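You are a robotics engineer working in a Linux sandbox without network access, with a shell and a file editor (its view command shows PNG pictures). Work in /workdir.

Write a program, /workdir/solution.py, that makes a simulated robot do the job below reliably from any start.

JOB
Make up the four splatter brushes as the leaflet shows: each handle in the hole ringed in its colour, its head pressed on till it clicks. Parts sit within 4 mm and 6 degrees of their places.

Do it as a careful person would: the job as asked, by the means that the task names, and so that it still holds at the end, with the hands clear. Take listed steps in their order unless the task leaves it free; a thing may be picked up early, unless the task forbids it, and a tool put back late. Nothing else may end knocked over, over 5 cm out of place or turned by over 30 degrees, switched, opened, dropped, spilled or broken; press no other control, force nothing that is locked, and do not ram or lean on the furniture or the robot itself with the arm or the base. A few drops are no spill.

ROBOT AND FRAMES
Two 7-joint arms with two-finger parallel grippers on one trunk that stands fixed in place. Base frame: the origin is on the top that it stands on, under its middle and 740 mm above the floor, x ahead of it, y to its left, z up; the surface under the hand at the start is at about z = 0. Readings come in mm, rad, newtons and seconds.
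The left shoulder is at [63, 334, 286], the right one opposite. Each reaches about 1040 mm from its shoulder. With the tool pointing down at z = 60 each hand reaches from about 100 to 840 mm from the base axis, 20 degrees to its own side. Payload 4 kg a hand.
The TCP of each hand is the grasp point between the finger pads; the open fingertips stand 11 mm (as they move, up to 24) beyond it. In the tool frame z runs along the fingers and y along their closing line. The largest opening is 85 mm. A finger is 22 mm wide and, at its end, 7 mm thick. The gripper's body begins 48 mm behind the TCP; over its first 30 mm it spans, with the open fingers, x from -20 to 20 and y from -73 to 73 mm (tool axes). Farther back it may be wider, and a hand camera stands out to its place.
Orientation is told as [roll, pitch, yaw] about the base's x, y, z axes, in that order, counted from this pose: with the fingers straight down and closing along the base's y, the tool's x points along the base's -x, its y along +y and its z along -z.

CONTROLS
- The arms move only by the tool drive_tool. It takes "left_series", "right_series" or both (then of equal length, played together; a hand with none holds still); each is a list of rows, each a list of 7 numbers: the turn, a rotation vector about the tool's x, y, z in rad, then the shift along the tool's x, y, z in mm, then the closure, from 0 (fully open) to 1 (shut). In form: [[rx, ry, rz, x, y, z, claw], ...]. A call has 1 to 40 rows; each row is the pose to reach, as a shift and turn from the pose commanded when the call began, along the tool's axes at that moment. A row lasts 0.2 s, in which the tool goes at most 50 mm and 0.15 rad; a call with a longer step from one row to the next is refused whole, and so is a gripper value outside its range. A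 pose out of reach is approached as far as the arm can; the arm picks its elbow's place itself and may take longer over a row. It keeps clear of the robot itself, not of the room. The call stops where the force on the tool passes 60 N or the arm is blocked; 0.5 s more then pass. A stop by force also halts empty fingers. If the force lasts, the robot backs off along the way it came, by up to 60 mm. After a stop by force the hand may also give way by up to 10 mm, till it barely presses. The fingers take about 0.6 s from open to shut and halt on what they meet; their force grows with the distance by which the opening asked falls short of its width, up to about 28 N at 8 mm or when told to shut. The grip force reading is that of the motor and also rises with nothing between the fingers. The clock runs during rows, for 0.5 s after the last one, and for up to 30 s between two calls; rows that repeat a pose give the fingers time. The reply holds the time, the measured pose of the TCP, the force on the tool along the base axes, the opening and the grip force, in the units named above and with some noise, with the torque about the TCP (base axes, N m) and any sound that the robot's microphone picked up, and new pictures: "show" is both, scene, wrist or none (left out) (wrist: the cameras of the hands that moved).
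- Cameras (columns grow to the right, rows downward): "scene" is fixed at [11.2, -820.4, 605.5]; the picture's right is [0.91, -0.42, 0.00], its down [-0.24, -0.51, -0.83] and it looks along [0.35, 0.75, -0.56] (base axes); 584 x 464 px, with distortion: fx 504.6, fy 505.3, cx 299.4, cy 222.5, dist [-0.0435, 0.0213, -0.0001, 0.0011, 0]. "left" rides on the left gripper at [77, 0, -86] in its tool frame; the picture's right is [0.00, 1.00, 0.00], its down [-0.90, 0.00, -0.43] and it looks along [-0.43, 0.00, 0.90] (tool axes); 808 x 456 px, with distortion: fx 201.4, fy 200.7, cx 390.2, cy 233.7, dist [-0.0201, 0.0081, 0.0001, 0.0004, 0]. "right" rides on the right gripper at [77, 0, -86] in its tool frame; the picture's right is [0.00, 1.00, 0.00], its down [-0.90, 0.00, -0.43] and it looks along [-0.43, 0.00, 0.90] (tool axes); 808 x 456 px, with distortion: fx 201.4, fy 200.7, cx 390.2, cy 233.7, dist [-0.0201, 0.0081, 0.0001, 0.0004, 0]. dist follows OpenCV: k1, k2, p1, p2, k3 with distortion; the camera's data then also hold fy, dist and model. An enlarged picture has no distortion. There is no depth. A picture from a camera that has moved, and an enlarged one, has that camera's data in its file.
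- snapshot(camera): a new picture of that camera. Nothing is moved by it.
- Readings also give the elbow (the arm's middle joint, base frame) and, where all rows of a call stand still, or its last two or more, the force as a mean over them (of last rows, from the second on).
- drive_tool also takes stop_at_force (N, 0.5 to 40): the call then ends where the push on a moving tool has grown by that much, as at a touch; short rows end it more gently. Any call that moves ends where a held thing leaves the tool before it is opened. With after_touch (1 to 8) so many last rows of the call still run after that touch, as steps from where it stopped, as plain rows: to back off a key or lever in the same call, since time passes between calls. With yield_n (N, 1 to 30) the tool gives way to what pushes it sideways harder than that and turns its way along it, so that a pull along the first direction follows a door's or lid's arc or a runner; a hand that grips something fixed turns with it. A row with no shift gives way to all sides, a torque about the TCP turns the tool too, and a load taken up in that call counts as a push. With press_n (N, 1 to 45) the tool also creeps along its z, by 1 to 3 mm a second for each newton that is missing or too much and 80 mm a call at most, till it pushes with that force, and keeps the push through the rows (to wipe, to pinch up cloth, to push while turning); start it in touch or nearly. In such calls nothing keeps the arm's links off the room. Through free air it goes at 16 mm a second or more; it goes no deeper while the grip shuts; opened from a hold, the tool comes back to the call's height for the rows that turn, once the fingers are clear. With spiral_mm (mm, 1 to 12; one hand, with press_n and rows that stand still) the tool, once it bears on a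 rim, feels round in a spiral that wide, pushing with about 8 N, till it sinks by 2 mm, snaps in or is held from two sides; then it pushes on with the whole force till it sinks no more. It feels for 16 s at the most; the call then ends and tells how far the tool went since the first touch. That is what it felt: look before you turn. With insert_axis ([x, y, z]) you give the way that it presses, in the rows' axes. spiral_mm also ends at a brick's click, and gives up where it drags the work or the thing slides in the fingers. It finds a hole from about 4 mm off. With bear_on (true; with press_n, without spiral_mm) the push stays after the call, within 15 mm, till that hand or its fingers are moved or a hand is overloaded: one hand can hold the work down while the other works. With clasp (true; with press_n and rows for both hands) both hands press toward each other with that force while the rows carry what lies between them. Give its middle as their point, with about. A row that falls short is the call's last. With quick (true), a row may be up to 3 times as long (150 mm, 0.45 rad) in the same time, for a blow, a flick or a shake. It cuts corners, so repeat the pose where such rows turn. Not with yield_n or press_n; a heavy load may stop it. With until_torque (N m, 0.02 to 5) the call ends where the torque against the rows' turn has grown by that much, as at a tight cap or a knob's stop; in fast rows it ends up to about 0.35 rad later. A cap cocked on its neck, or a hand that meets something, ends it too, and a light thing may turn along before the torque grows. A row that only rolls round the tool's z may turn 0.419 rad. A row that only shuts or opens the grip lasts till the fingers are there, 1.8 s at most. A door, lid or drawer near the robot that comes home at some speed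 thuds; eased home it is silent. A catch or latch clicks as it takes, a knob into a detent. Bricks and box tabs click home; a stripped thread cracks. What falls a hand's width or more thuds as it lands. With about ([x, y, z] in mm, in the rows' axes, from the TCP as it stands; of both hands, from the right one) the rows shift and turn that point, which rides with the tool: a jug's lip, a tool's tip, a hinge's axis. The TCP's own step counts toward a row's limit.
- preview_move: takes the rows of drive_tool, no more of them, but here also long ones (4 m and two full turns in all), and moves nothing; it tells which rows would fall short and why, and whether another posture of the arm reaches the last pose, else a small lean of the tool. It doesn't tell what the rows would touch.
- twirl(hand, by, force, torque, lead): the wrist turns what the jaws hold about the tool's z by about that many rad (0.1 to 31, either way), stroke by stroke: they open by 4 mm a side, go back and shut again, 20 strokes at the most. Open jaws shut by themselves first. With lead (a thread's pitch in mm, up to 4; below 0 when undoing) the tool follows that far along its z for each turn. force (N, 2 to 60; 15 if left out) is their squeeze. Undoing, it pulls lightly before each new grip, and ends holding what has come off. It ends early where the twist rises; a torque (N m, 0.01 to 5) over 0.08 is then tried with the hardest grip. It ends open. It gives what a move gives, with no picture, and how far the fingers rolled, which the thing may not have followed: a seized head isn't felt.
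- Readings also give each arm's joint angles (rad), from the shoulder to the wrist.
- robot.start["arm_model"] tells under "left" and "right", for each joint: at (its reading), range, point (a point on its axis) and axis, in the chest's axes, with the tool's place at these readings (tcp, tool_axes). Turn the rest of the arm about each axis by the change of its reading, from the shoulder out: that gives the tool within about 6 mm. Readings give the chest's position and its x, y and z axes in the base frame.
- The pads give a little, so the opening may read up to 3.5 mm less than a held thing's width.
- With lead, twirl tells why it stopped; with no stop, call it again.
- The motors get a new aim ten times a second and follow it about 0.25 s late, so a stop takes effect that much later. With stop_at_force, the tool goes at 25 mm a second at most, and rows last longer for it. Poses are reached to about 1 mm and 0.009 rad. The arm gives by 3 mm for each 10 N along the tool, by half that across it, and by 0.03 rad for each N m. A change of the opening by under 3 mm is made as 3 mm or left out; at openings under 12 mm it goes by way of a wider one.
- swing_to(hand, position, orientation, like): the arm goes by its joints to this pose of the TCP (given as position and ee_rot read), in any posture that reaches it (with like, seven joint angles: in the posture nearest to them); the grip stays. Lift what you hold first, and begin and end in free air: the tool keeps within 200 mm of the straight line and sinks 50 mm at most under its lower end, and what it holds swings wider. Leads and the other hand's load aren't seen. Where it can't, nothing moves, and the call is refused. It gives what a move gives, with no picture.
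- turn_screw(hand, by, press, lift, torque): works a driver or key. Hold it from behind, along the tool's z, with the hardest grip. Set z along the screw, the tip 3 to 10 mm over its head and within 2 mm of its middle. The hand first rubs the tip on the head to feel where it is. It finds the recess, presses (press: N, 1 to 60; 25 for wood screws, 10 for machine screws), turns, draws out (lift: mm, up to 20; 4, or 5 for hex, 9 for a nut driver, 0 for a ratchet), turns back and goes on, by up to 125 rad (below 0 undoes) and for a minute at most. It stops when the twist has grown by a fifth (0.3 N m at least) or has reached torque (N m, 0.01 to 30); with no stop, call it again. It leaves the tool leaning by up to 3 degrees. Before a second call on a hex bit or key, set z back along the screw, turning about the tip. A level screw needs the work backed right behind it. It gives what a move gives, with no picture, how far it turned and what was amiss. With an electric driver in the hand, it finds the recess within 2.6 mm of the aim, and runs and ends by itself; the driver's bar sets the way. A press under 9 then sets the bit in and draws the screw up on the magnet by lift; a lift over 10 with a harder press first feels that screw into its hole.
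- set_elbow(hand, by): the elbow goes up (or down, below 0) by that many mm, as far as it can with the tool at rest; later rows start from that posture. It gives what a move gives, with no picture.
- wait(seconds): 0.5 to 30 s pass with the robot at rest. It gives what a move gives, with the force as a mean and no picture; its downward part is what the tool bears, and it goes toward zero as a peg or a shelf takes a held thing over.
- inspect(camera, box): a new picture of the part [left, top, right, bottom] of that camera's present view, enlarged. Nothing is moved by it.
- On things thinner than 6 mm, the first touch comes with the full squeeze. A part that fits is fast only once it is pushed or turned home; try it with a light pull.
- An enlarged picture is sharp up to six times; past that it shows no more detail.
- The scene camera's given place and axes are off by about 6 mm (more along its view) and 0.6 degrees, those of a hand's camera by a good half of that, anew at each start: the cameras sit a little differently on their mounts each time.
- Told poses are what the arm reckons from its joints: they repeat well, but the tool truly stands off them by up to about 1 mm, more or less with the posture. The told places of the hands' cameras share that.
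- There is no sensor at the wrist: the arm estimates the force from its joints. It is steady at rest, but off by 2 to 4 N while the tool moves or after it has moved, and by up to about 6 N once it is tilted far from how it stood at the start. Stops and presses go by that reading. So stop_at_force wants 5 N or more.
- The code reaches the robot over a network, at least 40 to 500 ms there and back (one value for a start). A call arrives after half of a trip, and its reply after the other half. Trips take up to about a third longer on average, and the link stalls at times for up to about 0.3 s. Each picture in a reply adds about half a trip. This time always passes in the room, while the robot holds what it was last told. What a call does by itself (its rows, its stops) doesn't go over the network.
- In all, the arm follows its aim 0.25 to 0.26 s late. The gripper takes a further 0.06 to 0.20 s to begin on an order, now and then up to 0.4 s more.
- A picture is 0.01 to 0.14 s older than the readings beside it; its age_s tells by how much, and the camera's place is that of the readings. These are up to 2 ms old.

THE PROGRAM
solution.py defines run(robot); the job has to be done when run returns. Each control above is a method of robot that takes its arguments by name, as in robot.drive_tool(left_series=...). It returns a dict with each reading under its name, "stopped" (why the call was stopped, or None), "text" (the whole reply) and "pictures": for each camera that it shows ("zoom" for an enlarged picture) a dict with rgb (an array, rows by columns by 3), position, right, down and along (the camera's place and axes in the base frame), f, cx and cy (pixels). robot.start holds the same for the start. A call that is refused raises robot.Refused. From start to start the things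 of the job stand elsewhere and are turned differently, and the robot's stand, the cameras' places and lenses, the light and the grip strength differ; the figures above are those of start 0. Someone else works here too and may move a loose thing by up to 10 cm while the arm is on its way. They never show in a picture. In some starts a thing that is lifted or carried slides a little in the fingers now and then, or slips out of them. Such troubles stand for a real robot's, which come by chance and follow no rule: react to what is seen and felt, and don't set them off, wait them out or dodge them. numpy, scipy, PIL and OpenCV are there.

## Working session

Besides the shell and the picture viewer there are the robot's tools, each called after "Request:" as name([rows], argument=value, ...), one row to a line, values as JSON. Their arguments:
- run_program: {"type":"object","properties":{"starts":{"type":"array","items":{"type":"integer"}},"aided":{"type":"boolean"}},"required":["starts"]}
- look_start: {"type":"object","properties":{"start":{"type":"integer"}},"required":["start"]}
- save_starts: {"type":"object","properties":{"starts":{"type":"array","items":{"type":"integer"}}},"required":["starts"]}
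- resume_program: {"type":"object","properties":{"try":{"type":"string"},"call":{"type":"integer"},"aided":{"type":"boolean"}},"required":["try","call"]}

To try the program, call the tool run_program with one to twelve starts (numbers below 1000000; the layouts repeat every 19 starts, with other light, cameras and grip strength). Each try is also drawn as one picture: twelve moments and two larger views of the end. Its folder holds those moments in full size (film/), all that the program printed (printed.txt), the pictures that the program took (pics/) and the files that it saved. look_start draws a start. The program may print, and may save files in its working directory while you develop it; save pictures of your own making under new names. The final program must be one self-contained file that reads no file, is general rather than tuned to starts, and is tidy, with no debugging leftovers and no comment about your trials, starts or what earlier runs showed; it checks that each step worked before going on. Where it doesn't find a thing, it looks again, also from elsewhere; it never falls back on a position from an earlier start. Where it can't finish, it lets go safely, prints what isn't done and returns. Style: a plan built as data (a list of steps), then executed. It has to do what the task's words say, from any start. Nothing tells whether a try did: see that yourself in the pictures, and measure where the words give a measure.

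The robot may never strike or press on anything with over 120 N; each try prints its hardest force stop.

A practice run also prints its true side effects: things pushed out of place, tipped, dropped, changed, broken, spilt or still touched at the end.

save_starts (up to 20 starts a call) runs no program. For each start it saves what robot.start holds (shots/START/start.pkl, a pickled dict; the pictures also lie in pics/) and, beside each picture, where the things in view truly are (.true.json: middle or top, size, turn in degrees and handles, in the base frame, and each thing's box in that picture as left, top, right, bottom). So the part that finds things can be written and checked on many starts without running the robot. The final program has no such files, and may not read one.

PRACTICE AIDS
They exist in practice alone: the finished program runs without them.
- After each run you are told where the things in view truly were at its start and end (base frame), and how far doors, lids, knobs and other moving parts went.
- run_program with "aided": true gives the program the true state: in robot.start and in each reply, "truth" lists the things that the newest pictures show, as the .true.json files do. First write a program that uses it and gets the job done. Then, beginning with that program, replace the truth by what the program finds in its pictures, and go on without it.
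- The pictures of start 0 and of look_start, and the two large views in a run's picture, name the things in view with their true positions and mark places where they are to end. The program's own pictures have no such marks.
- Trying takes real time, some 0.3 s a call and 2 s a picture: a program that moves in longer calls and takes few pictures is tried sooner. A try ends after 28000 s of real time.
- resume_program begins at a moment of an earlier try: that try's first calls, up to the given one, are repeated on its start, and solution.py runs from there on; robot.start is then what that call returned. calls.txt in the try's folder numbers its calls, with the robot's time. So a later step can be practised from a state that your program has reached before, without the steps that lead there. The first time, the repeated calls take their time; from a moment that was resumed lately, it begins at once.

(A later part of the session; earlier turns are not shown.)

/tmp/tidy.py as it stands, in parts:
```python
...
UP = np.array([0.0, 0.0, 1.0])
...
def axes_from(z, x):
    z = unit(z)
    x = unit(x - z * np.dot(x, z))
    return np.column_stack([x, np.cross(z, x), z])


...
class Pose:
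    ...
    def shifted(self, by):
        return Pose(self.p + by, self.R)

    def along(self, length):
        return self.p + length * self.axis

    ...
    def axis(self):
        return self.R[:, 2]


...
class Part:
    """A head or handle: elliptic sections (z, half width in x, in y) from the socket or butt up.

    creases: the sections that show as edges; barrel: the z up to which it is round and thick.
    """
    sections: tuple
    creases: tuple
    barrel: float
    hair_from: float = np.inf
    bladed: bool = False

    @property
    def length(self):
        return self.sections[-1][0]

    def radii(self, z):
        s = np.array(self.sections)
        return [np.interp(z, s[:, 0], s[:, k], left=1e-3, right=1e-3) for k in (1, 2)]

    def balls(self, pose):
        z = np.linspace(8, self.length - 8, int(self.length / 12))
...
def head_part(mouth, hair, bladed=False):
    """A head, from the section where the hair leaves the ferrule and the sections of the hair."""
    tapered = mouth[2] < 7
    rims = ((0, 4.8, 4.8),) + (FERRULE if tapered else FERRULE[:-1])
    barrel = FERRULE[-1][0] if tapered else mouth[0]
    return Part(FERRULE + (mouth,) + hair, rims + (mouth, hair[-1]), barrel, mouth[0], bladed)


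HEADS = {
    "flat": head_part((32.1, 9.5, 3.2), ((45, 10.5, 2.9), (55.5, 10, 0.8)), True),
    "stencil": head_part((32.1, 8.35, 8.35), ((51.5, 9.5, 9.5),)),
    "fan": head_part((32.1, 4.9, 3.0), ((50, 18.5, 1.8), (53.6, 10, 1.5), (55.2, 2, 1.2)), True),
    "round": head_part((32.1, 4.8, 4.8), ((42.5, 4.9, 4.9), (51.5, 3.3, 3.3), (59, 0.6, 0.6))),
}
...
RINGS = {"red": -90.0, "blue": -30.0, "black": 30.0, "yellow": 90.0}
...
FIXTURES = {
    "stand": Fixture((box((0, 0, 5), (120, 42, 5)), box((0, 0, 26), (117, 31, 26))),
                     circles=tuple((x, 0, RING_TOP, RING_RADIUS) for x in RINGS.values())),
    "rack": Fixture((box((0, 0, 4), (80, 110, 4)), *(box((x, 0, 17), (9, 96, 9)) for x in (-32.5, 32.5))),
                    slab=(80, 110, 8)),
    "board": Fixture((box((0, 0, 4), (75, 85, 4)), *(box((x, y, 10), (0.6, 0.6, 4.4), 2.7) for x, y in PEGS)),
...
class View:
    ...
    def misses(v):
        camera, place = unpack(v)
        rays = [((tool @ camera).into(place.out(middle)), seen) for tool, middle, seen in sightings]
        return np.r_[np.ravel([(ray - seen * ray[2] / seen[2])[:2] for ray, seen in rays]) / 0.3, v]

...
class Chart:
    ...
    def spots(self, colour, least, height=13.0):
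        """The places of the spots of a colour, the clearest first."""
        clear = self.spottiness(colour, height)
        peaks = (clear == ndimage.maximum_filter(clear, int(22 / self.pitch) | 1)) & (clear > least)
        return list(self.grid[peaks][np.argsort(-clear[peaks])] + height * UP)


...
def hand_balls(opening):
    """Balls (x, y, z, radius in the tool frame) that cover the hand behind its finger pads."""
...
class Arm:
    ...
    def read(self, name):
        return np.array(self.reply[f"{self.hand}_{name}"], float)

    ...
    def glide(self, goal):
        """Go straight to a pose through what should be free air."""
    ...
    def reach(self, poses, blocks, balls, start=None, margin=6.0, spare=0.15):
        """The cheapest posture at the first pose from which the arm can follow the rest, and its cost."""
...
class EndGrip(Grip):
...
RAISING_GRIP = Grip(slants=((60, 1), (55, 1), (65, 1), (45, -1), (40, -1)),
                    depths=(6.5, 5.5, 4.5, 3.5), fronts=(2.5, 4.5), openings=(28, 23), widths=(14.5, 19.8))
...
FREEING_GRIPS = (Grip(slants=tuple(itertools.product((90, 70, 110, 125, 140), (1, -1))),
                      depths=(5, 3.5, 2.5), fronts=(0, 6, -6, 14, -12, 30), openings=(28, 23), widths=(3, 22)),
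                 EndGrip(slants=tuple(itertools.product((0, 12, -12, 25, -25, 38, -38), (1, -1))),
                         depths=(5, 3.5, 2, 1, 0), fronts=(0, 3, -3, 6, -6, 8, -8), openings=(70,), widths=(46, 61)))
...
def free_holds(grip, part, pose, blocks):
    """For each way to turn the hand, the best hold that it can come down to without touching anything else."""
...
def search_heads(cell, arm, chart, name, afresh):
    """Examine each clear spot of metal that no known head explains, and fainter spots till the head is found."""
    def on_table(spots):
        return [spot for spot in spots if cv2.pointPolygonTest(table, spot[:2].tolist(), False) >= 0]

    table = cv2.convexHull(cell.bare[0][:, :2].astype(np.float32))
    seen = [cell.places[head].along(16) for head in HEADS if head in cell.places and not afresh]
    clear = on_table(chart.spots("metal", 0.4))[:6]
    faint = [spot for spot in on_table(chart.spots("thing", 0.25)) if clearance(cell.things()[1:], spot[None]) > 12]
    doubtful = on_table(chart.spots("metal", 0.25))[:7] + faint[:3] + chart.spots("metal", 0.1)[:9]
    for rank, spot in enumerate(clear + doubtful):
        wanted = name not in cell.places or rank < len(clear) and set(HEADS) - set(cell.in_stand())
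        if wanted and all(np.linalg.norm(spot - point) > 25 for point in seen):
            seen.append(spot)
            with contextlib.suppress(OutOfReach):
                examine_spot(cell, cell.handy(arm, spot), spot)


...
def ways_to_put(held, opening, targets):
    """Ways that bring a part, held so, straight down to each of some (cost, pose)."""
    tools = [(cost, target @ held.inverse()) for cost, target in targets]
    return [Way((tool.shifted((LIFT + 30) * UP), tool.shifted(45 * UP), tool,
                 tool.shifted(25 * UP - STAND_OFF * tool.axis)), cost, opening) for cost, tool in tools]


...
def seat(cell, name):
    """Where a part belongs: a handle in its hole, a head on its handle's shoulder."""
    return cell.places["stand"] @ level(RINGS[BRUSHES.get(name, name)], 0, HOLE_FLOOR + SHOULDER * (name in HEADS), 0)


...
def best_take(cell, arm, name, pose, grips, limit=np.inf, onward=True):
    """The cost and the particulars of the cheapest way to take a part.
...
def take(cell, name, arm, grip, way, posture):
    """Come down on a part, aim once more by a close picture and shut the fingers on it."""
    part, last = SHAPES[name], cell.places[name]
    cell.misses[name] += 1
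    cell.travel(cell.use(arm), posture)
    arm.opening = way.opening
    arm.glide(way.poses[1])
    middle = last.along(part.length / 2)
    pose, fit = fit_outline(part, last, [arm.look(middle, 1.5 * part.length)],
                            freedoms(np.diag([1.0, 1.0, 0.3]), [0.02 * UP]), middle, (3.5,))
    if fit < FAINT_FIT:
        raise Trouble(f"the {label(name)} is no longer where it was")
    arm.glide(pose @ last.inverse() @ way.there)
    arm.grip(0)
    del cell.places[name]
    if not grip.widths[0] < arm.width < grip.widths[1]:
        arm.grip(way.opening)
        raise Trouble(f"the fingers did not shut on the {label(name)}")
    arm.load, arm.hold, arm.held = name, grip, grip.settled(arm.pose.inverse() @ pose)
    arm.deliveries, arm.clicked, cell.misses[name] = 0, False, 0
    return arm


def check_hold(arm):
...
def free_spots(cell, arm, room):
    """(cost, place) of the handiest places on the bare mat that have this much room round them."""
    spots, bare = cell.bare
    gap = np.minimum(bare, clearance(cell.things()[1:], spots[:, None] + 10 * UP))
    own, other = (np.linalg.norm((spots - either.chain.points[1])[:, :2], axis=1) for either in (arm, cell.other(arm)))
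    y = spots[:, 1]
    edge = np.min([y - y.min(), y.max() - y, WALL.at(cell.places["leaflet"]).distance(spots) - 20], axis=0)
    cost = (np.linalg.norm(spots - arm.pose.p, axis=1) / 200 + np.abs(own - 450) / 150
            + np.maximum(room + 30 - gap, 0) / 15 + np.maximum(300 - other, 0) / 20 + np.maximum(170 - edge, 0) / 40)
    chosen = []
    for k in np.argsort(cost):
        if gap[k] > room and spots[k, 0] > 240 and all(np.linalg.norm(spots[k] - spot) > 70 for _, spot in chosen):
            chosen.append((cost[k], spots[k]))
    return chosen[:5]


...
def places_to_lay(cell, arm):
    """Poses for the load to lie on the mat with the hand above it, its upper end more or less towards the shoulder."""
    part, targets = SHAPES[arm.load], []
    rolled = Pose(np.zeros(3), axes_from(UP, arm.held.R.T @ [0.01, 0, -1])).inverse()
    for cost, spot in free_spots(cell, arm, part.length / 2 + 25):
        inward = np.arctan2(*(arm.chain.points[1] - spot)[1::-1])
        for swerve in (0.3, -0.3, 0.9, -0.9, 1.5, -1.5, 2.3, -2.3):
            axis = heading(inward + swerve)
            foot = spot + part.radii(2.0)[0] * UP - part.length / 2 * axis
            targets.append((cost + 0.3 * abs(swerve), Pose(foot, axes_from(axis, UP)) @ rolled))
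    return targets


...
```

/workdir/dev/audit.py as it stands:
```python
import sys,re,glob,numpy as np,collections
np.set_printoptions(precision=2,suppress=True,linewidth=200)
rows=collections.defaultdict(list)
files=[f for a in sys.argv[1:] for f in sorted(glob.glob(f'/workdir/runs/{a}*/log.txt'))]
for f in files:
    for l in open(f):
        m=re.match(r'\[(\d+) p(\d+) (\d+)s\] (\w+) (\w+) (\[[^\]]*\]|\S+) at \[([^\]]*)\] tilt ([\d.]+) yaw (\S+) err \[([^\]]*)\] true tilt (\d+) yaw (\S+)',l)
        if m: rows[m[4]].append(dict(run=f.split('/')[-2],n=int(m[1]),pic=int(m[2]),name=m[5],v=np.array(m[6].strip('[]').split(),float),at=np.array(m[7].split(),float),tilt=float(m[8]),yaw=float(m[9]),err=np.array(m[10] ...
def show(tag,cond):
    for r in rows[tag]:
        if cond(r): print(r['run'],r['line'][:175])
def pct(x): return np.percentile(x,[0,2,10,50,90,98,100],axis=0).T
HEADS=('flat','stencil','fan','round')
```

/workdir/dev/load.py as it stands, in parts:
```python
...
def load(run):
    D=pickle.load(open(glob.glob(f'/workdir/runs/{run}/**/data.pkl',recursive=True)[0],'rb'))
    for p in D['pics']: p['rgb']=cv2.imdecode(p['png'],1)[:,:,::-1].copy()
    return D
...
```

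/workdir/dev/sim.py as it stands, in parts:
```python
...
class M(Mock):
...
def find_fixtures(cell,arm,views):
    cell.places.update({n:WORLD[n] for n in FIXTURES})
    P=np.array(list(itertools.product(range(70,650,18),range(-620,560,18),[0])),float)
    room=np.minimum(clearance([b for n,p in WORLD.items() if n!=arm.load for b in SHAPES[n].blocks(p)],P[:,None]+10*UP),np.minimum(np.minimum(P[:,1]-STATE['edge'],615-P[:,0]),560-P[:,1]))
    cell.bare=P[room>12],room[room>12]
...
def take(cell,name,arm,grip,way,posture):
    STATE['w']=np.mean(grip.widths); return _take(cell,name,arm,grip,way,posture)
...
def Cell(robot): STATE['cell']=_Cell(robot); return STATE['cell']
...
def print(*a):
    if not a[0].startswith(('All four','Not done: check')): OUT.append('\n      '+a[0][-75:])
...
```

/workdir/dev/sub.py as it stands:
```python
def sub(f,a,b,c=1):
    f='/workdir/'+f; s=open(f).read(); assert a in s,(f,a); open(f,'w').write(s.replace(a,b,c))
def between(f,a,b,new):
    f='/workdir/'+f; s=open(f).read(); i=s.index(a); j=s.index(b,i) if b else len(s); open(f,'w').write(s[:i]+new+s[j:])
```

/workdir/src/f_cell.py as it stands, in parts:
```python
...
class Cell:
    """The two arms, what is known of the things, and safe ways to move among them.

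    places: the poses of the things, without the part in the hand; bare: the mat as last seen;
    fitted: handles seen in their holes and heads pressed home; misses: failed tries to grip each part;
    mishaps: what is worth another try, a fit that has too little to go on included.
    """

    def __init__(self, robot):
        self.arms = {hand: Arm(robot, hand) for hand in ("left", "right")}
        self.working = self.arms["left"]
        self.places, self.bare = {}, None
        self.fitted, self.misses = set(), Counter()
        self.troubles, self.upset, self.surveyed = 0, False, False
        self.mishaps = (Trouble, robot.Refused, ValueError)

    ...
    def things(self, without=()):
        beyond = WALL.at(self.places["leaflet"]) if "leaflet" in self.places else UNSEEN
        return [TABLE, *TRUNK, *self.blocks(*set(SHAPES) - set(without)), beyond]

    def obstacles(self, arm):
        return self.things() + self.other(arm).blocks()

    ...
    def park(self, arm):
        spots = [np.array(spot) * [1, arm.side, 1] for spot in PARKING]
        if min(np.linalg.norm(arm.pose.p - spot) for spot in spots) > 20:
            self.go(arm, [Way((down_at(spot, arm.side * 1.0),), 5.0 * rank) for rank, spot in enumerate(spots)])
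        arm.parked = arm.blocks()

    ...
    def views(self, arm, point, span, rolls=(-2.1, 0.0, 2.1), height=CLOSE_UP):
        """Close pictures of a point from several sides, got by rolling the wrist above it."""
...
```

```bash
cd /workdir && python - <<'E'
exec(open('/workdir/dev/sub.py').read())
sub('src/h_look.py','''on_table(chart.spots("thing", 0.25))''','''on_table(chart.spots("thing", 0.1))''')
sub('src/h_look.py','''doubtful = on_table(chart.spots("metal", 0.25))[:7] + faint[:3] + chart.spots("metal", 0.1)[:9]''','''doubtful = faint[:3] + on_table(chart.spots("metal", 0.25))[:7] + chart.spots("metal", 0.1)[:9]''')
E
bash dev/final.sh /tmp/tidy.py; cat /tmp/s0.txt /tmp/s1.txt | sed 's/| speck.*//' | grep -v "false \[\]" | cut -c1-90 | head -60; cut -c1-190 runs/060_start341/log.txt | grep -n "round" | sed -n '2,80p' | grep -v "spigot"
```

```text
undefined set()
1856 lines; over 120: 0 max 120
052 302 96  | thing13 false [0.14 0.13]  
052 304 112  | thing13 false [0.46 0.4  0.37]  
052 304 114  | thing13 false [0.45 0.42 0.38]  
052 304 117  | thing13 false [0.45 0.35 0.34]  
052 304 120  | thing13 false [0.53 0.19 0.14]  
052 304 122  | thing13 false [0.49 0.4  0.4 ]  
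052 304 125  | thing13 false [0.42 0.37 0.36]  
052 304 128  | thing13 false [0.53 0.48 0.21]  
052 304 130  | thing13 false [0.53 0.48 0.45]  
052 304 133  | thing13 false [0.51 0.35 0.24]  
052 304 136  | thing13 false [0.54 0.2  0.15]  
052 304 138  | thing13 false [0.43 0.41 0.36]  
052 306 15  | thing13 false [0.12]  
058 319 15  | thing13 false [0.08]  
058 328 15  | thing13 false [0.19]  
059 329 15  | thing13 false [0.1  0.08]  
059 329 145  | thing13 false [0.57 0.43 0.42]  
060 339 15  | thing13 false [0.51]  
060 341 53  | thing13 false [0.15]  
052 301 15  | thing13 false [0.36]  
052 303 15  | thing13 false [0.27 0.11 0.08]  
052 303 49  | thing13 false [0.17 0.1 ]  
052 303 100  | thing13 false [0.46 0.39 0.26]  
052 303 139  | thing13 false [0.39 0.36 0.31]  
057 320 15  | thing13 false [0.39]  
057 320 77  | thing13 false [0.11 0.09] flat 0.30/9 
057 320 157  | thing13 false [0.25 0.24 0.2 ] flat 0.30/9 
057 320 207  | thing13 false [0.12] flat 0.30/9 
057 320 312  | thing13 false [0.21 0.14] round 0.26/14 
057 322 15  | thing13 false [0.1  0.09]  
057 322 120  | thing13 false [0.19 0.13]  
057 322 130  | thing13 false [0.14 0.09]  
058 327 97  | thing13 false [0.09]  
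058 327 140  | thing13 false [0.09]  
059 328 15  | thing13 false [0.11]  
060 334 123  | thing13 false [0.38 0.36 0.33]  
060 342 58  | thing13 false [0.06]  
118:[474 p130 1306s] spot round [0.4] at [ 340.8 -308.5   15.1] tilt 99.4 yaw -59.6 err [-0.2  0.5  0.1] true tilt 99 yaw -149.0
119:[477 p131 1313s] pregrasp round [  0.45  -1.     7.7  110.     0.16  -0.    -0.23] at [ 341.1 -308.6   15.1] tilt 99.4 yaw -59.5 err [0.1 0.4 0.1] true tilt 99 yaw -149.0
120:[479 p131 1318s] shut round [18.4 -0.4  1.9  1.4] at [ 341.1 -308.6   15.1] tilt 99.4 yaw -59.5 err [0.1 0.4 0.1] true tilt 98 yaw -152.0
121:[483 p132 1327s] gauge round [0.42 0.54 0.25 0.49 1.88] at [ 464.9 -115.9   60.2] tilt 88.2 yaw -79.6 err [-0.1  0.1  0.2] true tilt 89 yaw 21.0
122:[485 p132 1333s] down round [ 0.07 -1.9   1.7   2.8 ] at [ 465.5 -115.9    9.5] tilt 89.7 yaw -79.5 err [-0.5  0.1  0.5] true tilt 90 yaw 99.0
123:[496 p135 1358s] spot round [0.39] at [ 464.5 -117.6    6.8] tilt 97.6 yaw -82.4 err [-0.5  0.4 -0.2] true tilt 98 yaw -109.0
124:[500 p136 1376s] pregrasp round [ 0.41 -1.    6.5  90.   -0.3   0.13 -0.11] at [ 464.6 -117.3    7. ] tilt 97.6 yaw -82.4 err [-0.4  0.7  0. ] true tilt 98 yaw -109.0
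125:[502 p136 1381s] shut round [17.6 -1.3  0.9  3.1] at [ 464.6 -117.3    7. ] tilt 97.6 yaw -82.4 err [-0.4  0.7  0. ] true tilt 99 yaw -99.0
126:[506 p137 1388s] gauge round [ 0.47 -0.47  0.06 -0.47 -1.92] at [ 466.3 -116.5   58.9] tilt 92.1 yaw -78.9 err [ 0.3  0.5 -0.1] true tilt 91 yaw -81.0
127:[508 p137 1395s] down round [-0.53 -1.    0.6   2.9 ] at [ 465.8 -116.2    8.8] tilt 89.9 yaw -79.0 err [ 0.8 -0.2 -0.2] true tilt 89 yaw -77.0
128:[519 p140 1420s] spot round [0.4] at [ 463.2 -115.2    7. ] tilt 97.6 yaw -77.9 err [ 0.2 -0.2  0. ] true tilt 98 yaw -104.0
129:[523 p141 1439s] pregrasp round [ 0.41 -1.    6.5  90.   -0.08  0.17  0.18] at [ 463.  -115.1    7.2] tilt 97.6 yaw -78.0 err [ 0.  -0.1  0.2] true tilt 98 yaw -104.0
130:[525 p141 1443s] shut round [16.8 -0.6  0.8  1.6] at [ 463.  -115.1    7.2] tilt 97.6 yaw -78.0 err [ 0.  -0.1  0.2] true tilt 98 yaw -97.0
131:[529 p142 1450s] gauge round [ 0.48 -0.32  0.09 -0.31 -1.31] at [ 465.5 -115.9   58.5] tilt 91.3 yaw -79.0 err [ 0.5  0.1 -0.5] true tilt 91 yaw -81.0
132:[531 p142 1456s] down round [-0.61 -1.5   0.3   2.2 ] at [ 465.7 -115.6    8.8] tilt 89.8 yaw -78.9 err [-0.3  0.4 -0.2] true tilt 89 yaw -77.0
133:[542 p145 1481s] spot round [0.39] at [ 463.6 -115.2    7.1] tilt 97.7 yaw -77.9 err [-0.4 -0.2  0.1] true tilt 98 yaw -105.0
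134:[546 p146 1500s] pregrasp round [ 0.44 -1.    6.5  90.    0.03  0.14  0.04] at [ 463.5 -115.2    7.2] tilt 97.7 yaw -78.0 err [-0.5 -0.2  0.2] true tilt 98 yaw -105.0
135:[548 p146 1504s] shut round [17.6 -2.4 -0.1  1.2] at [ 463.5 -115.2    7.2] tilt 97.7 yaw -78.0 err [-0.5  0.8  0.2] true tilt 98 yaw -94.0
136:[552 p147 1511s] gauge round [ 0.45 -0.13  0.08 -0.32 -1.15] at [ 466.  -116.4   58.5] tilt 90.8 yaw -79.3 err [-0.   0.6 -0.5] true tilt 90 yaw -80.0
137:[554 p147 1517s] down round [-0.6 -0.4  2.   4.7] at [ 465.8 -115.7    8.8] tilt 89.8 yaw -79.0 err [-0.2  0.3 -0.2] true tilt 89 yaw -78.0
138:[565 p150 1542s] spot round [0.35] at [ 464.3 -114.6    7. ] tilt 97.7 yaw -77.5 err [ 0.3  0.4 -0. ] true tilt 98 yaw -104.0
140:[570 p151 1561s] pregrasp round [ 0.42 -1.    6.5  90.   -0.28  0.14  0.07] at [ 464.2 -114.4    7.1] tilt 97.7 yaw -77.4 err [0.2 0.6 0.1] true tilt 98 yaw -104.0
141:[572 p151 1566s] shut round [17.2 -1.3  1.1  2.7] at [ 464.2 -114.4    7.1] tilt 97.7 yaw -77.4 err [ 0.2 -0.4  0.1] true tilt 97 yaw -94.0
142:[576 p152 1573s] gauge round [0.45 0.45 0.11 0.12 0.71] at [ 464.8 -116.2   59.2] tilt 89.3 yaw -79.4 err [-0.2 -0.2  0.2] true tilt 89 yaw -77.0
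143:[578 p152 1579s] down round [-0.58 -1.2   1.7   2.9 ] at [ 465.1 -116.5    8.8] tilt 89.9 yaw -79.5 err [ 0.1  0.5 -0.2] true tilt 89 yaw -78.0
144:[589 p155 1604s] spot round [0.41] at [ 463.  -116.3    7.3] tilt 97.8 yaw -78.4 err [ 0.  -0.3  0.3] true tilt 98 yaw -106.0
145:[593 p156 1623s] pregrasp round [ 0.45 -1.    6.5  90.   -0.22  0.11  0.58] at [ 462.4 -116.1    7.4] tilt 97.8 yaw -78.5 err [-0.6 -0.1  0.4] true tilt 98 yaw -106.0
146:[595 p156 1627s] shut round [17.2 -2.4  2.1  2.4] at [ 462.4 -116.1    7.4] tilt 97.8 yaw -78.5 err [ 0.4 -0.1 -0.6] true tilt 98 yaw -96.0
147:[599 p157 1635s] gauge round [ 0.47 -0.2   0.09 -0.1  -0.64] at [ 466.1 -115.2   59.6] tilt 90.5 yaw -79.2 err [ 0.1  0.8 -0.4] true tilt 90 yaw -79.0
148:[601 p157 1641s] down round [-0.64 -1.8   0.3   2.9 ] at [ 465.5 -115.8    8.7] tilt 89.9 yaw -79.2 err [ 0.5  0.2 -0.3] true tilt 89 yaw -77.0
149:[612 p160 1666s] spot round [0.33] at [ 463.8 -114.9    6.4] tilt 97.4 yaw -79.0 err [-0.2  0.1 -0.6] true tilt 98 yaw -105.0
150:[616 p161 1685s] pregrasp round [ 0.37 -1.    6.5  90.   -0.04  0.12 -0.9 ] at [ 464.7 -114.8    6.6] tilt 97.4 yaw -79.0 err [ 0.7  0.2 -0.4] true tilt 98 yaw -105.0
151:[618 p161 1690s] shut round [17.2 -0.2  1.2  3.9] at [ 464.7 -114.8    6.6] tilt 97.4 yaw -79.0 err [ 0.7  0.2 -1.4] true tilt 97 yaw -98.0
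152:[622 p162 1697s] gauge round [ 0.45 -0.11  0.11 -0.35 -0.85] at [ 466.1 -115.7   59.1] tilt 90.7 yaw -79.3 err [ 1.1  0.3 -1.9] true tilt 90 yaw -78.0
153:[624 p162 1703s] down round [-1.23  0.3  -0.1   2.7 ] at [ 466.2 -115.5    8. ] tilt 90.2 yaw -78.9 err [ 1.2  0.5 -1. ] true tilt 89 yaw -76.0
154:[635 p165 1728s] spot round [0.44] at [ 464.2 -115.4    7. ] tilt 97.8 yaw -78.0 err [ 0.2 -0.4 -0. ] true tilt 98 yaw -105.0
156:[640 p166 1748s] pregrasp round [ 0.42 -1.    6.5  90.    0.03  0.15  0.31] at [ 463.8 -115.3    7.1] tilt 97.8 yaw -78.4 err [-0.2 -0.3  0.1] true tilt 98 yaw -105.0
157:[642 p166 1752s] shut round [17.2 -1.4  1.1  3.2] at [ 463.8 -115.3    7.1] tilt 97.8 yaw -78.4 err [-0.2  0.7  0.1] true tilt 96 yaw -91.0
159:Trouble while trying to press the round head onto the yellow handle: the right hand was stopped: stopped in row 6 (right hand): the held thing left the tool; the commanded pose is now the me
162:[660 p171 1793s] spot round [0.44] at [ 474.7 -123.6    6.8] tilt 97.7 yaw -89.3 err [-0.3  0.4 -0.2] true tilt 98 yaw -88.0
163:[666 p174 1810s] spot round [0.46] at [ 474.9 -123.6    7. ] tilt 97.7 yaw -89.9 err [-0.1  0.4  0. ] true tilt 98 yaw -88.0
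164:[669 p175 1815s] pregrasp round [ 0.46 -1.    6.5  90.   -0.01  0.14  0.13] at [ 474.7 -123.5    7.1] tilt 97.7 yaw -90.0 err [-0.3  0.5  0.1] true tilt 98 yaw -88.0
165:[671 p175 1820s] shut round [17.6 -2.6  0.4  1.8] at [ 474.7 -123.5    7.1] tilt 97.7 yaw -90.0 err [-0.3  0.5 -1.9] true tilt 97 yaw -85.0
166:[677 p176 1832s] gauge round [ 0.45 -1.88  0.1  -0.75 -2.14] at [269.7  65.4  59.4] tilt 92.2 yaw -45.5 err [ 0.7  1.4 -2.6] true tilt 90 yaw -46.0
167:[679 p176 1838s] down round [-2.68 -1.7   3.5   3.  ] at [267.7  65.6   6.5] tilt 90.3 yaw -45.5 err [ 0.7  1.6 -3.5] true tilt 88 yaw -47.0
169:[691 p179 1863s] spot round [0.38] at [265.3  65.    7.1] tilt 97.8 yaw -45.1 err [0.3 0.  0.1] true tilt 98 yaw -43.0
170:[700 p180 1889s] pregrasp round [ 0.37  1.    3.1  60.    0.01 -0.07  1.52] at [264.2  64.    6.8] tilt 97.8 yaw -45.2 err [-0.8 -1.  -0.2] true tilt 98 yaw -43.0
171:[702 p180 1894s] shut round [17.2 -0.3  0.1  1.1] at [264.2  64.    6.8] tilt 97.8 yaw -45.2 err [-0.8 -0.  -0.2] true tilt 95 yaw -45.0
172:[708 p181 1908s] gauge round [ 0.38  0.04 -0.15  1.95  2.95] at [249.5  45.7  78.3] tilt 3.2 yaw -44.6 err [-0.5 -1.3  0.3] true tilt 4 yaw -63.0
173:[710 p181 1914s] down round [0.26 1.3  0.4  2.5 ] at [249.7  45.4  29.8] tilt 0.1 yaw -44.7 err [-0.3 -1.6 -0.2] true tilt 1 yaw -63.0
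174:[727 p184 1953s] upright round 0.29 at [249.9  45.9  29.5] tilt 0.0 yaw -44.7 err [-0.1 -0.1 -0.5] true tilt 0 yaw -63.0
175:[730 p185 1958s] pregrasp round [ 0.39 -1.    0.    0.   -0.46  0.19  0.06] at [249.7  46.3  29.5] tilt 0.0 yaw -44.7 err [-0.3  0.3 -0.5] true tilt 0 yaw -63.0
176:[732 p185 1963s] shut round [ 9.6 -1.8  1.3  5. ] at [249.7  46.3  29.5] tilt 0.0 yaw -44.7 err [-0.3  0.3 -0.5] true tilt 0 yaw -63.0
177:[737 p186 1982s] gauge round [ 0.51  0.23  0.13 -0.65  0.24] at [400.5   5.9 192.8] tilt 0.1 yaw 44.8 err [-0.5 -0.1 -0.2] true tilt 0 yaw 27.0
179:[739 p187 1984s] gauge round [ 0.5   0.03  0.01 -0.11 -0.05] at [400.3   7.3 175.8] tilt 0.2 yaw 44.8 err [-0.7 -0.7  0.8] true tilt 0 yaw 27.0
181:[740 p187 1990s] mount round [ 6.1 -1.8  0.9  4.1] at [401.7   8.  150.5] tilt 0.3 yaw 44.8 err [-0.3 -0.   0.5] true tilt 1 yaw 27.0
187:[745 p187 1997s] press round [ 1.   5.   9.6 -0.5 -0.3 12. ] at [402.6   8.3 144.7] tilt 0.5 yaw 44.8 err [-0.4  0.3  0.7] true tilt 0 yaw 28.0
188:[756 p190 2022s] upright round 0.38 at [400.9   7.  144.6] tilt 0.3 yaw 44.8 err [-0.1 -0.  -0.4] true tilt 0 yaw 28.0
```

```bash
cd /workdir && cat > dev/t54.py <<'E'
import sys; ARGS=sys.argv[1:]; sys.argv=['x']; __name__='x'
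exec(open('/workdir/dev/sim.py').read())
import builtins
D=pickle.load(open('/workdir/runs/060_start341/data.pkl','rb')); N=D['notes']
last=lambda tag,name,n=600:[Pose(*m['pose']) for m in N if m['tag']==tag and m['name']==name and m['n']<=n][-1]
i=341%19
WORLD.clear(); WORLD.update({n:last('fixture',n) for n in FIXTURES}); m=M(i); m.i=i; STATE['edge']=-600
cell=Cell(m); find_fixtures(cell,cell.arms['left'],0); [cell.park(a) for a in cell.arms.values()]
for c in (*RINGS,'flat','stencil','fan'): cell.places[c]=seat(cell,c)
arm=cell.arms['right']
for lab,P in (('laid',last('down','round')),('settled',last('spot','round'))):
    H=list(free_holds(RAISING_GRIP,HEADS['round'],P,cell.things(['round'])))
    builtins.print(lab,np.round(P.axis,2),[(round(c,1),np.round(t.axis,2)) for c,o,t in H[:4]],best_take(cell,arm,'round',P,[RAISING_GRIP])[0])
cell.places['round']=P
cell.views(arm,P.along(16),100)
c,ch=best_take(cell,arm,'round',P,[RAISING_GRIP,*FREEING_GRIPS]); builtins.print(c, best_take(cell,arm,'round',P,[RAISING_GRIP])[0])
arm=take(cell,'round',*best_take(cell,arm,'round',P,FREEING_GRIPS[:1])[1]); arm.glide(arm.pose.shifted(60*UP))
builtins.print([(round(c,1),s[:2]) for c,s in free_spots(cell,arm,55)])
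for c,pose in places_to_lay(cell,arm):
    way=ways_to_put(arm.held,30,[(c,pose)])[0]; post,strain=arm.reach(way.poses,cell.obstacles(arm),hand_balls(30),margin=2.)
    builtins.print(round(c,1),np.round(pose.along(30)[:2]),np.round(np.degrees(np.arctan2(pose.axis[1],pose.axis[0]))),round(0.3*strain,1),round(best_take(cell,arm,'round',pose,[RAISING_GRIP])[0],1))
E
OMP_NUM_THREADS=1 python dev/t54.py
```

```text
laid [-0.98 -0.18  0.  ] [(np.float64(0.0), array([ 0.49,  0.09, -0.87])), (np.float64(3.5), array([ 0.46,  0.24, -0.85])), (np.float64(3.8), array([ 0.54,  0.24, -0.81])), (np.float64(0.6), array([ 0.41,  0.08, -0.91]))] 1.8554376021619383
settled [-0.97 -0.19 -0.14] [(np.float64(4.0), array([ 0.57,  0.27, -0.78])), (np.float64(4.9), array([ 0.5 ,  0.26, -0.83])), (np.float64(4.0), array([ 0.76,  0.27, -0.59])), (np.float64(4.1), array([ 0.81,  0.27, -0.52]))] 8.307475939958085
6.870805571179621 8.302363784458366
[(np.float64(0.5), array([ 466., -116.])), (np.float64(1.5), array([268.,  64.])), (np.float64(2.5), array([ 538., -404.])), (np.float64(2.6), array([ 538., -224.])), (np.float64(2.6), array([ 394., -152.]))]
0.6 [ 466. -116.] -135.0 0.8 1.2
0.6 [ 466. -116.] -169.0 0.1 1.1
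0.8 [ 466. -116.] -100.0 0.5 0.6
0.8 [ 466. -116.] 157.0 0.1 inf
1.0 [ 466. -116.] -66.0 0.4 0.5
1.0 [ 466. -116.] 122.0 0.2 inf
1.2 [ 466. -116.] -20.0 0.3 1.5
1.2 [ 466. -116.] 76.0 0.2 0.8
1.5 [268.  64.] -101.0 0.7 1.7
1.5 [268.  64.] -135.0 0.2 1.1
1.7 [268.  64.] -66.0 0.6 inf
1.7 [268.  64.] -170.0 0.2 0.5
1.9 [268.  64.] -32.0 0.5 inf
1.9 [268.  64.] 156.0 0.3 0.5
2.1 [268.  64.] 14.0 0.4 0.9
2.1 [268.  64.] 110.0 0.3 0.9
2.6 [ 538. -404.] -171.0 0.6 1.2
2.6 [ 538. -404.] 155.0 0.3 0.8
2.7 [ 538. -404.] -137.0 0.6 0.7
2.7 [ 538. -404.] 120.0 0.3 0.2
2.9 [ 538. -404.] -102.0 0.5 0.7
2.9 [ 538. -404.] 86.0 0.3 0.3
3.2 [ 538. -404.] -56.0 0.5 1.1
3.2 [ 538. -404.] 40.0 0.4 0.8
2.7 [ 538. -224.] -150.0 0.7 1.2
2.7 [ 538. -224.] 176.0 0.3 0.6
2.9 [ 538. -224.] -116.0 0.5 0.6
2.9 [ 538. -224.] 141.0 0.3 0.2
3.0 [ 538. -224.] -81.0 0.5 0.6
3.0 [ 538. -224.] 107.0 0.2 0.5
3.3 [ 538. -224.] -35.0 0.4 1.1
3.3 [ 538. -224.] 61.0 0.3 inf
2.7 [ 394. -152.] -134.0 0.4 4.2
2.7 [ 394. -152.] -169.0 0.1 7.0
2.9 [ 394. -152.] -100.0 0.6 1.2
2.9 [ 394. -152.] 157.0 0.2 inf
3.1 [ 394. -152.] -66.0 0.4 0.5
3.1 [ 394. -152.] 122.0 0.3 inf
3.3 [ 394. -152.] -20.0 0.4 0.5
3.3 [ 394. -152.] 77.0 0.3 3.4
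```

```bash
cd /workdir && python - <<'E'
exec(open('/workdir/dev/sub.py').read())
sub('src/b_shapes.py','''    creases: the sections that show as edges; barrel: the z up to which it is round and thick.
''','''    creases: the sections that show as edges; barrel: the z up to which it is round and thick;
    dip: how it slopes towards its upper end when it lies on the mat.
''')
sub('src/b_shapes.py','''    bladed: bool = False

''','''    bladed: bool = False
    dip: float = 0.0

''')
sub('src/b_shapes.py','''barrel, mouth[0], bladed)''','''barrel, mouth[0], bladed, 0.11 * tapered)''')
sub('src/i_work.py','''Pose(foot, axes_from(axis, UP)) @ rolled))''','''Pose(foot, axes_from(axis - part.dip * UP, UP)) @ rolled))''')
sub('src/f_cell.py','''    mishaps: what is worth another try, a fit that has too little to go on included.
''','''    awkward: places that allowed no useful hold; mishaps: what is worth another try, a failed fit included.
''')
sub('src/f_cell.py','''        self.fitted, self.misses = set(), Counter()
''','''        self.fitted, self.misses, self.awkward = set(), Counter(), []
''')
sub('src/i_work.py','''    arm.deliveries, arm.clicked, cell.misses[name] = 0, False, 0
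''','''    arm.deliveries, arm.clicked, cell.misses[name] = 0, False, 0
    if grip in FREEING_GRIPS:
        cell.awkward.append(middle)
''')
sub('src/i_work.py','''np.maximum(170 - edge, 0) / 40)
''','''np.maximum(170 - edge, 0) / 40
            + sum(4.0 * (np.linalg.norm(spots - place, axis=1) < 60) for place in cell.awkward))
''')
E
bash dev/final.sh /tmp/tidy.py; OMP_NUM_THREADS=1 python dev/t54.py | head -12; cat dev/simall.sh; (time V=1 bash dev/simall.sh 0) 2>&1 | head -30 | cut -c1-250
```

```text
undefined set()
1861 lines; over 120: 0 max 120
laid [-0.98 -0.18  0.  ] [(np.float64(0.0), array([ 0.49,  0.09, -0.87])), (np.float64(3.5), array([ 0.46,  0.24, -0.85])), (np.float64(3.8), array([ 0.54,  0.24, -0.81])), (np.float64(0.6), array([ 0.41,  0.08, -0.91]))] 1.8554376021619383
settled [-0.97 -0.19 -0.14] [(np.float64(4.0), array([ 0.57,  0.27, -0.78])), (np.float64(4.9), array([ 0.5 ,  0.26, -0.83])), (np.float64(4.0), array([ 0.76,  0.27, -0.59])), (np.float64(4.1), array([ 0.81,  0.27, -0.52]))] 8.307475939958085
6.870805571179621 8.302363784458366
[(np.float64(1.5), array([268.,  64.])), (np.float64(2.5), array([ 412., -152.])), (np.float64(2.5), array([ 538., -404.])), (np.float64(2.6), array([ 538., -224.])), (np.float64(2.8), array([ 538., -296.]))]
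1.5 [268.  64.] -101.0 0.5 12.8
1.5 [268.  64.] -135.0 0.2 3.5
1.7 [268.  64.] -66.0 0.5 inf
1.7 [268.  64.] -170.0 0.2 2.3
1.9 [268.  64.] -32.0 0.5 inf
1.9 [268.  64.] 156.0 0.3 2.2
2.1 [268.  64.] 14.0 0.4 2.7
2.1 [268.  64.] 110.0 0.4 2.7
cd /workdir/dev; export OMP_NUM_THREADS=1 OPENBLAS_NUM_THREADS=1
(timeout 560 python sim.py $1 0 1 2 3 4 5 6 7 8 9 > /tmp/s0.txt 2>&1 &  timeout 560 python sim.py $1 10 11 12 13 14 15 16 17 18 > /tmp/s1.txt 2>&1; wait); cat /tmp/s0.txt /tmp/s1.txt | sed 's#L45/0.4##g; s#R0/0.0##g' | cut -c1-330
 0 red bluL52/0.7 bla yelL45/0.5 flaR60/0.4^(466,-188) fla steL65/3.1^(466,-188) ste fanR90/6.5_(475,-162) fanR60/1.4^(466,-188) fan rouR60/0.4^(466,-188) rou | sw214 hi261 18s
 1 redL60/3.9 bluL125/8.3_(370,216) bluL60/3.3 blaL60/1.8 yelR38/5.6 flaR60/0.0^(502,-296) fla steR125/8.3_(373,-0) steR60/0.0^(502,-296) ste fanR125/8.3_(373,1) fanR60/1.4^(502,-296) fan rouR60/0.8^(502,-296) rou | sw255 hi261 33s
 2 red bluL52/2.0 bla yel flaR60/0.8^(520,-296) fla steR90/6.5_(544,-286) steR60/0.0^(520,-296) ste fanL60/3.3^(448,136) fan rouR40/4.1^(520,-296) rou | sw202 hi311 17s
 3 red blu blaL52/0.7 yel flaR60/4.8^(520,-296) fla steL60/2.5^(466,28) ste fanR60/0.0^(520,-296) fan rouR60/0.0^(520,-296) rou | sw215 hi292 17s
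 4 redL52/0.7 blu blaL52/0.7 yel flaR60/0.8^(520,-404) fla steR60/0.5^(520,-404) ste fanR60/0.8^(520,-404) fan rouR65/0.6^(520,-404) rou | sw181 hi261 15s
 5 red bluL52/0.7 bla yelL52/0.7 flaR45/1.3^(520,-404) fla steR60/0.0^(394,-170) ste fanR60/0.8^(520,-404) fan rouR45/1.7^(520,-404) rou | sw186 hi292 17s
 6 red bluL52/0.7 bla yelL52/0.7 flaR60/0.4^(520,-422) fla steL60/2.5^(430,-98) ste fanR60/0.7^(430,-98) fan rouR60/0.8^(520,-422) rou | sw184 hi295 16s
 7 redL52/0.7 bluL45/0.6 blaL52/0.7 yel flaR110/9.6_(438,-126) flaR60/1.4^(412,-116) fla steR60/0.0^(502,-422) ste fanR110/7.7_(529,-419) fanR65/2.2^(502,-422) fan rouR60/0.8^(502,-422) rou | sw198 hi261 20s
 8 red blu blaL60/1.3 yelL45/0.6 flaR60/0.0^(448,-458) fla steR60/0.0^(268,-152) steL0/2.5 fanR65/1.4^(484,-476) fan rouR45/0.9^(448,-458) rou | sw191 hi261 24s
 9 red blu blaL45/1.7 yelL38/1.8 flaR110/8.2_(356,-34) flaR60/1.4^(358,-62) fla steR125/8.6_(442,-427) steR60/0.0^(484,-404) ste fanR45/1.1^(484,-368) fan rouR55/0.3^(484,-368) rou | sw203 hi261 32s
10 redL52/0.7 blu bla yel flaR60/0.6^(520,-350) fla steR70/11.3_(544,-358) steR60/0.0^(520,-350) ste fanR125/8.3_(536,-372) fanR60/1.4^(520,-350) fan rouR60/0.8^(430,-8) rou | sw218 hi261 19s
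11 red blu bla yelL60/1.3 flaR55/0.4^(502,-404) fla steL60/2.5^(250,10) ste fanR110/8.0_(527,-416) fanR65/2.2^(502,-404) fan rouR55/0.3^(502,-404) rou | sw221 hi261 19s
12 redL45/1.2 bluR52/3.2 bla yelL38/3.1 flaR90/6.5_(527,-416) flaR65/2.2^(502,-404) fla steR90/6.5_(526,-396) steR60/0.0^(502,-404) ste fanR110/7.7_(527,-416) fanR65/2.2^(502,-404) fan rouR125/8.3_(517,-430) rouR60/1.4^(502,-404) rou | sw219 hi261 23
13 red bluL52/1.0 blaL52/0.7 yel flaR60/0.3^(502,-404) fla steR60/5.0^(502,-404) ste fanR45/0.9^(502,-386) fan rouR60/2.7^(502,-368) rou | sw204 hi264 17s
14 redL52/0.7 blu bla yel flaR90/6.5_(473,-145) flaR65/2.2^(448,-116) fla steR60/0.0^(448,-134) ste fanR60/0.0^(376,-134) fan rouL55/3.6^(412,-98) rou | sw201 hi261 22s
15 redL45/0.5 blu blaL52/0.7 yel flaR90/6.5_(412,-34) flaR60/1.4^(340,-80) fla steR60/0.0^(358,-134) ste fanL60/4.6^(430,-26) fan rouR40/3.5^(412,-62) rou | sw196 hi261 21s
16 red bluL52/0.7 bla yel flaR60/0.3^(304,-134) fla steL55/3.3^(448,64) ste fanR65/5.2^(304,-134) fan rouR60/2.8^(520,-440) rou | sw178 hi267 15s
17 (short) redL52/0.7 blu blaL52/0.7 yelL52/0.7 flaR60/0.0^(520,-404) fla steR60/0.0^(520,-404) ste fanR60/0.0^(520,-404) fan rouR65/0.6^(520,-404) rou | sw197 hi305 17s
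18 redL52/0.7 blu blaL52/0.7 yel flaR60/0.8^(466,-116) fla steR45/4.0^(466,-116) ste fanR90/6.8_(493,-111) fanR65/2.2^(466,-116) fan rouR110/7.7_(495,-110) rouR65/2.2^(466,-116) rou | sw202 hi261 19s

real	3m28.831s
user	6m15.366s
sys	0m0.876s
```

```bash
cd /workdir && OMP_NUM_THREADS=1 python /tmp/a.py 060 2>&1 | cut -c1-220; cat /tmp/b.py; OMP_NUM_THREADS=1 python /tmp/b.py 060 2>&1 | cut -c1-220 | head -60; grep -n "fan" runs/060_start331/log.txt | cut -c1-200 | tail -22
```

```text
flat 12 touch est [4.08 4.22 4.79 6.33 7.74 8.87 9.18] true [3.98 4.01 4.15 5.66 7.31 8.63 8.98] tilt [0.  0.  0.  0.  0.9 1.  1. ]
   press clicked 12.0 12 steps [3.   3.22 4.   4.5  5.   5.   5.  ] force [ 6.    6.22  7.07  9.25 11.16 11.38 11.4 ]
   final: fit [0.24 0.24 0.25 0.3  0.34 0.35 0.36] tilt [0.2  0.2  0.2  0.4  0.96 1.48 1.7 ] zerr [-1.   -0.96 -0.78 -0.3  -0.02  1.68  1.9 ] true tilt [0. 0. 0. 0. 1. 1. 1.]
   mat: fit [0.2  0.2  0.21 0.27 0.3  0.3  0.3 ] tilt [0. 0. 0. 0. 0. 0. 0.] zerr [-0.9  -0.9  -0.89 -0.6  -0.4  -0.4  -0.4 ] true tilt [0. 0. 0. 0. 0. 0. 0.]
stencil 12 touch est [3.78 3.84 4.07 4.86 7.75 8.58 8.73] true [4.07 4.1  4.24 5.13 8.4  8.63 8.63] tilt [0. 0. 0. 0. 1. 1. 1.]
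   press clicked 12.0 12 steps [4.   4.   4.   4.   5.   5.78 6.  ] force [ 5.4   5.73  6.91  8.3  10.45 11.28 11.5 ]
   final: fit [0.25 0.25 0.25 0.28 0.32 0.33 0.34] tilt [0.2  0.2  0.22 0.6  1.08 1.32 1.5 ] zerr [-0.9  -0.86 -0.76 -0.3   0.78  1.66  1.7 ] true tilt [0. 0. 0. 1. 1. 1. 1.]
   mat: fit [0.22 0.22 0.22 0.3  0.33 0.36 0.37] tilt [0. 0. 0. 0. 0. 0. 0.] zerr [-1.3  -1.19 -0.79 -0.5  -0.12 -0.02  0.  ] true tilt [0. 0. 0. 0. 0. 0. 0.]
fan 11 touch est [4.14 4.15 4.21 5.42 7.33 7.95 8.11] true [4.41 4.42 4.44 5.41 8.31 8.41 8.43] tilt [0. 0. 0. 1. 1. 1. 1.]
   press clicked 12.0 12 steps [0.   0.88 4.   4.   5.   5.78 6.  ] force [ 0.    1.43  6.56  8.7  12.64 12.98 13.  ]
   final: fit [0.1  0.16 0.23 0.29 0.35 0.38 0.39] tilt [0.1  0.1  0.13 0.4  1.   3.48 5.5 ] zerr [ -1.3   -1.25  -1.    -0.7    0.4   73.88 135.7 ] true tilt [ 0.   0.   0.   0.   1.  52.3 96. ]
   mat: fit [0.2  0.2  0.21 0.28 0.34 0.36 0.36] tilt [0. 0. 0. 0. 0. 0. 0.] zerr [-1.1  -1.08 -1.   -0.7  -0.32 -0.15 -0.1 ] true tilt [0. 0. 0. 0. 0. 0. 0.]
round 11 touch est [4.16 4.2  4.34 5.44 7.32 8.26 8.49] true [4.27 4.28 4.33 5.16 6.59 7.39 7.59] tilt [0. 0. 0. 0. 1. 1. 1.]
   press clicked 11.0 11 steps [4. 4. 4. 4. 5. 5. 5.] force [ 5.2   5.66  7.5   9.7  11.5  11.9  12.  ]
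   final: fit [0.27 0.27 0.27 0.3  0.38 0.4  0.4 ] tilt [0.2  0.22 0.3  0.6  1.1  1.34 1.4 ] zerr [-1.3  -1.22 -0.9  -0.5  -0.3  -0.22 -0.2 ] true tilt [0. 0. 0. 1. 1. 1. 1.]
   mat: fit [0.17 0.18 0.24 0.29 0.37 0.41 0.42] tilt [0. 0. 0. 0. 0. 0. 0.] zerr [-1.1  -1.06 -0.9  -0.5  -0.1   3.66  4.6 ] true tilt [0. 0. 0. 0. 0. 0. 0.]
handles: fit [0.2  0.22 0.26 0.29 0.31 0.31 0.32] tilt [0.1  0.1  0.27 0.5  0.83 1.31 1.5 ] zerr [-2.1  -1.35 -1.1  -0.55  0.43  0.51  0.6 ] true tilt [0. 0. 0. 0. 0. 0. 0.]
060_start341 [262 p76 740s] mount flat [ 9.18 -2.    1.8   2.9 ] at [ 273.9 -118.4  152.2] tilt 0.2 yaw -135.6 err [-0.1  0.6  0.2] true tilt 0 yaw -135.0
exec(open('/workdir/dev/audit.py').read())
show('upright',lambda r:r['v'][0]<0.215 or np.linalg.norm(r['err'])>3.5)
print(len(rows['upright']))
060_start333 [251 p73 696s] upright flat 0.21 at [428.9  -8.4  27.2] tilt 0.0 yaw 179.1 err [-0.1 -0.4 -0.8] true tilt 0 yaw 176.0
060_start333 [431 p111 1140s] upright fan 0.21 at [ 448.6 -367.2   27.5] tilt 0.0 yaw -3.2 err [-0.4 -0.2 -0.5] true tilt 0 yaw 1.0
060_start334 [518 p130 1595s] upright round 0.17 at [256.5  13.8  34.6] tilt 0.0 yaw -89.8 err [-2.5  0.8  4.6] true tilt 0 yaw -24.0
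060_start336 [190 p47 616s] upright black 0.2 at [ 326.1 -136.9   72.7] tilt 0.8 yaw -38.7 err [ 0.1 -0.9 -1.3] true tilt 0 yaw -137.0
060_start336 [293 p78 968s] upright flat 0.2 at [ 465.5 -404.3   27.5] tilt 0.0 yaw -178.2 err [ 0.5  0.7 -0.5] true tilt 0 yaw 178.0
060_start336 [452 p117 1447s] upright fan 0.21 at [ 537.4 -441.    27.2] tilt 0.0 yaw 135.0 err [ 0.4  0.  -0.8] true tilt 0 yaw 132.0
060_start336 [685 p187 2217s] upright fan 0.1 at [ 326.7 -135.3  143.7] tilt 5.5 yaw 132.7 err [-205.3  144.7  135.7] true tilt 96 yaw -129.0
060_start342 [460 p111 1247s] upright fan 0.2 at [250.   -9.3  27.3] tilt 0.0 yaw -49.9 err [ 0.  -0.3 -0.7] true tilt 0 yaw -53.0
177
43:[208 p56 546s] spot fan [0.25 0.3  0.41 0.24] at [ 411.9 -291.7   14.7] tilt 102.1 yaw 150.8 err [-0.1 -0.7 -0.3] true tilt 102 yaw 152.0
86:[354 p96 927s] spot fan [0.36 0.19] at [ 411.7 -291.6   14.8] tilt 102.0 yaw 150.7 err [-0.3 -0.6 -0.2] true tilt 102 yaw 152.0
87:[358 p97 940s] pregrasp fan [ 0.31 -1.    1.4  65.   -0.34  0.03  0.22] at [ 411.9 -291.5   14.7] tilt 102.0 yaw 151.1 err [-0.1 -0.5 -0.3] true tilt 102 yaw 152.0
88:[360 p97 944s] shut fan [16.9 -0.4 -1.3  5.1] at [ 411.9 -291.5   14.7] tilt 102.0 yaw 151.1 err [-0.1 -0.5 -0.3] true tilt 101 yaw 152.0
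90:[366 p98 958s] gauge fan [ 0.35 -0.15  0.23  0.56  1.19] at [ 465.8 -475.8   77.5] tilt 1.2 yaw 179.9 err [-0.2  0.2 -0.5] true tilt 2 yaw 179.0
92:[368 p98 964s] down fan [ 0.23 -1.7   0.6  -2.5 ] at [ 465.8 -476.5   27.8] tilt 0.4 yaw -180.0 err [ 0.8  0.5 -0.2] true tilt 1 yaw 179.0
94:[381 p101 991s] upright fan 0.27 at [ 465.9 -476.5   26.9] tilt 0.0 yaw -177.8 err [-0.1 -0.5 -1.1] true tilt 0 yaw 179.0
95:[384 p102 1001s] pregrasp fan [ 0.34 -1.    0.    0.   -0.02  0.03  0.03] at [ 465.9 -476.5   26.9] tilt 0.0 yaw -177.9 err [-0.1 -0.5 -1.1] true tilt 0 yaw 179.0
96:[386 p102 1005s] shut fan [3.9 0.7 0.9 2.9] at [ 465.9 -476.5   26.9] tilt 0.0 yaw -177.9 err [-0.1  0.5 -1.1] true tilt 1 yaw -178.0
97:[391 p103 1016s] gauge fan [ 0.43 -0.08 -0.14 -0.3  -0.36] at [243.4 -44.4 191.3] tilt 0.3 yaw 178.9 err [-0.6 -0.4 -0.7] true tilt 1 yaw 179.0
100:[394 p104 1019s] gauge fan [ 0.43  0.03 -0.04 -0.17 -0.2 ] at [245.4 -44.5 176. ] tilt 0.2 yaw 178.9 err [ 0.4  0.5 -1. ] true tilt 1 yaw 179.0
102:[395 p104 1024s] mount fan [ 4.21 -0.5  -0.6   2.8 ] at [245.6 -44.2 147.8] tilt 0.1 yaw 178.9 err [-0.4 -0.2 -0.2] true tilt 1 yaw 179.0
107:[399 p104 1030s] press fan [1.  4.  3.9 1.  0.8 8.5] at [245.9 -42.9 142.3] tilt 0.4 yaw 179.3 err [-0.1  0.1 -0.7] true tilt 0 yaw 179.0
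108:[410 p107 1054s] upright fan 0.3 at [242.7 -44.2 142.2] tilt 0.8 yaw -27.7 err [-0.3 -0.2 -0.8] true tilt 1 yaw 178.0
109:[413 p108 1060s] pregrasp fan [ 0.3  -1.    0.    0.    0.17  0.18  0.05] at [242.9 -44.1 142.3] tilt 0.8 yaw -27.7 err [-0.1 -0.1 -0.7] true tilt 1 yaw 178.0
110:[415 p108 1064s] shut fan [ 3.9 -2.   1.7  1.6] at [242.9 -44.1 142.3] tilt 0.8 yaw -27.7 err [-0.1 -0.1 -0.7] true tilt 0 yaw 152.0
111:[416 p108 1065s] press fan [1.  0.  3.9 0.  0.  0. ] at [244.  -44.5 142.3] tilt 0.3 yaw -0.9 err [-0.   0.5 -0.7] true tilt 0 yaw 179.0
112:[427 p111 1088s] upright fan 0.27 at [243.9 -44.2 142.2] tilt 0.2 yaw 2.6 err [-0.1 -0.2 -0.8] true tilt 0 yaw 179.0
134:[506 p134 1279s] upright fan 0.27 at [243.6 -44.6 142.3] tilt 0.9 yaw -0.5 err [-0.4 -0.6 -0.7] true tilt 0 yaw 179.0
```

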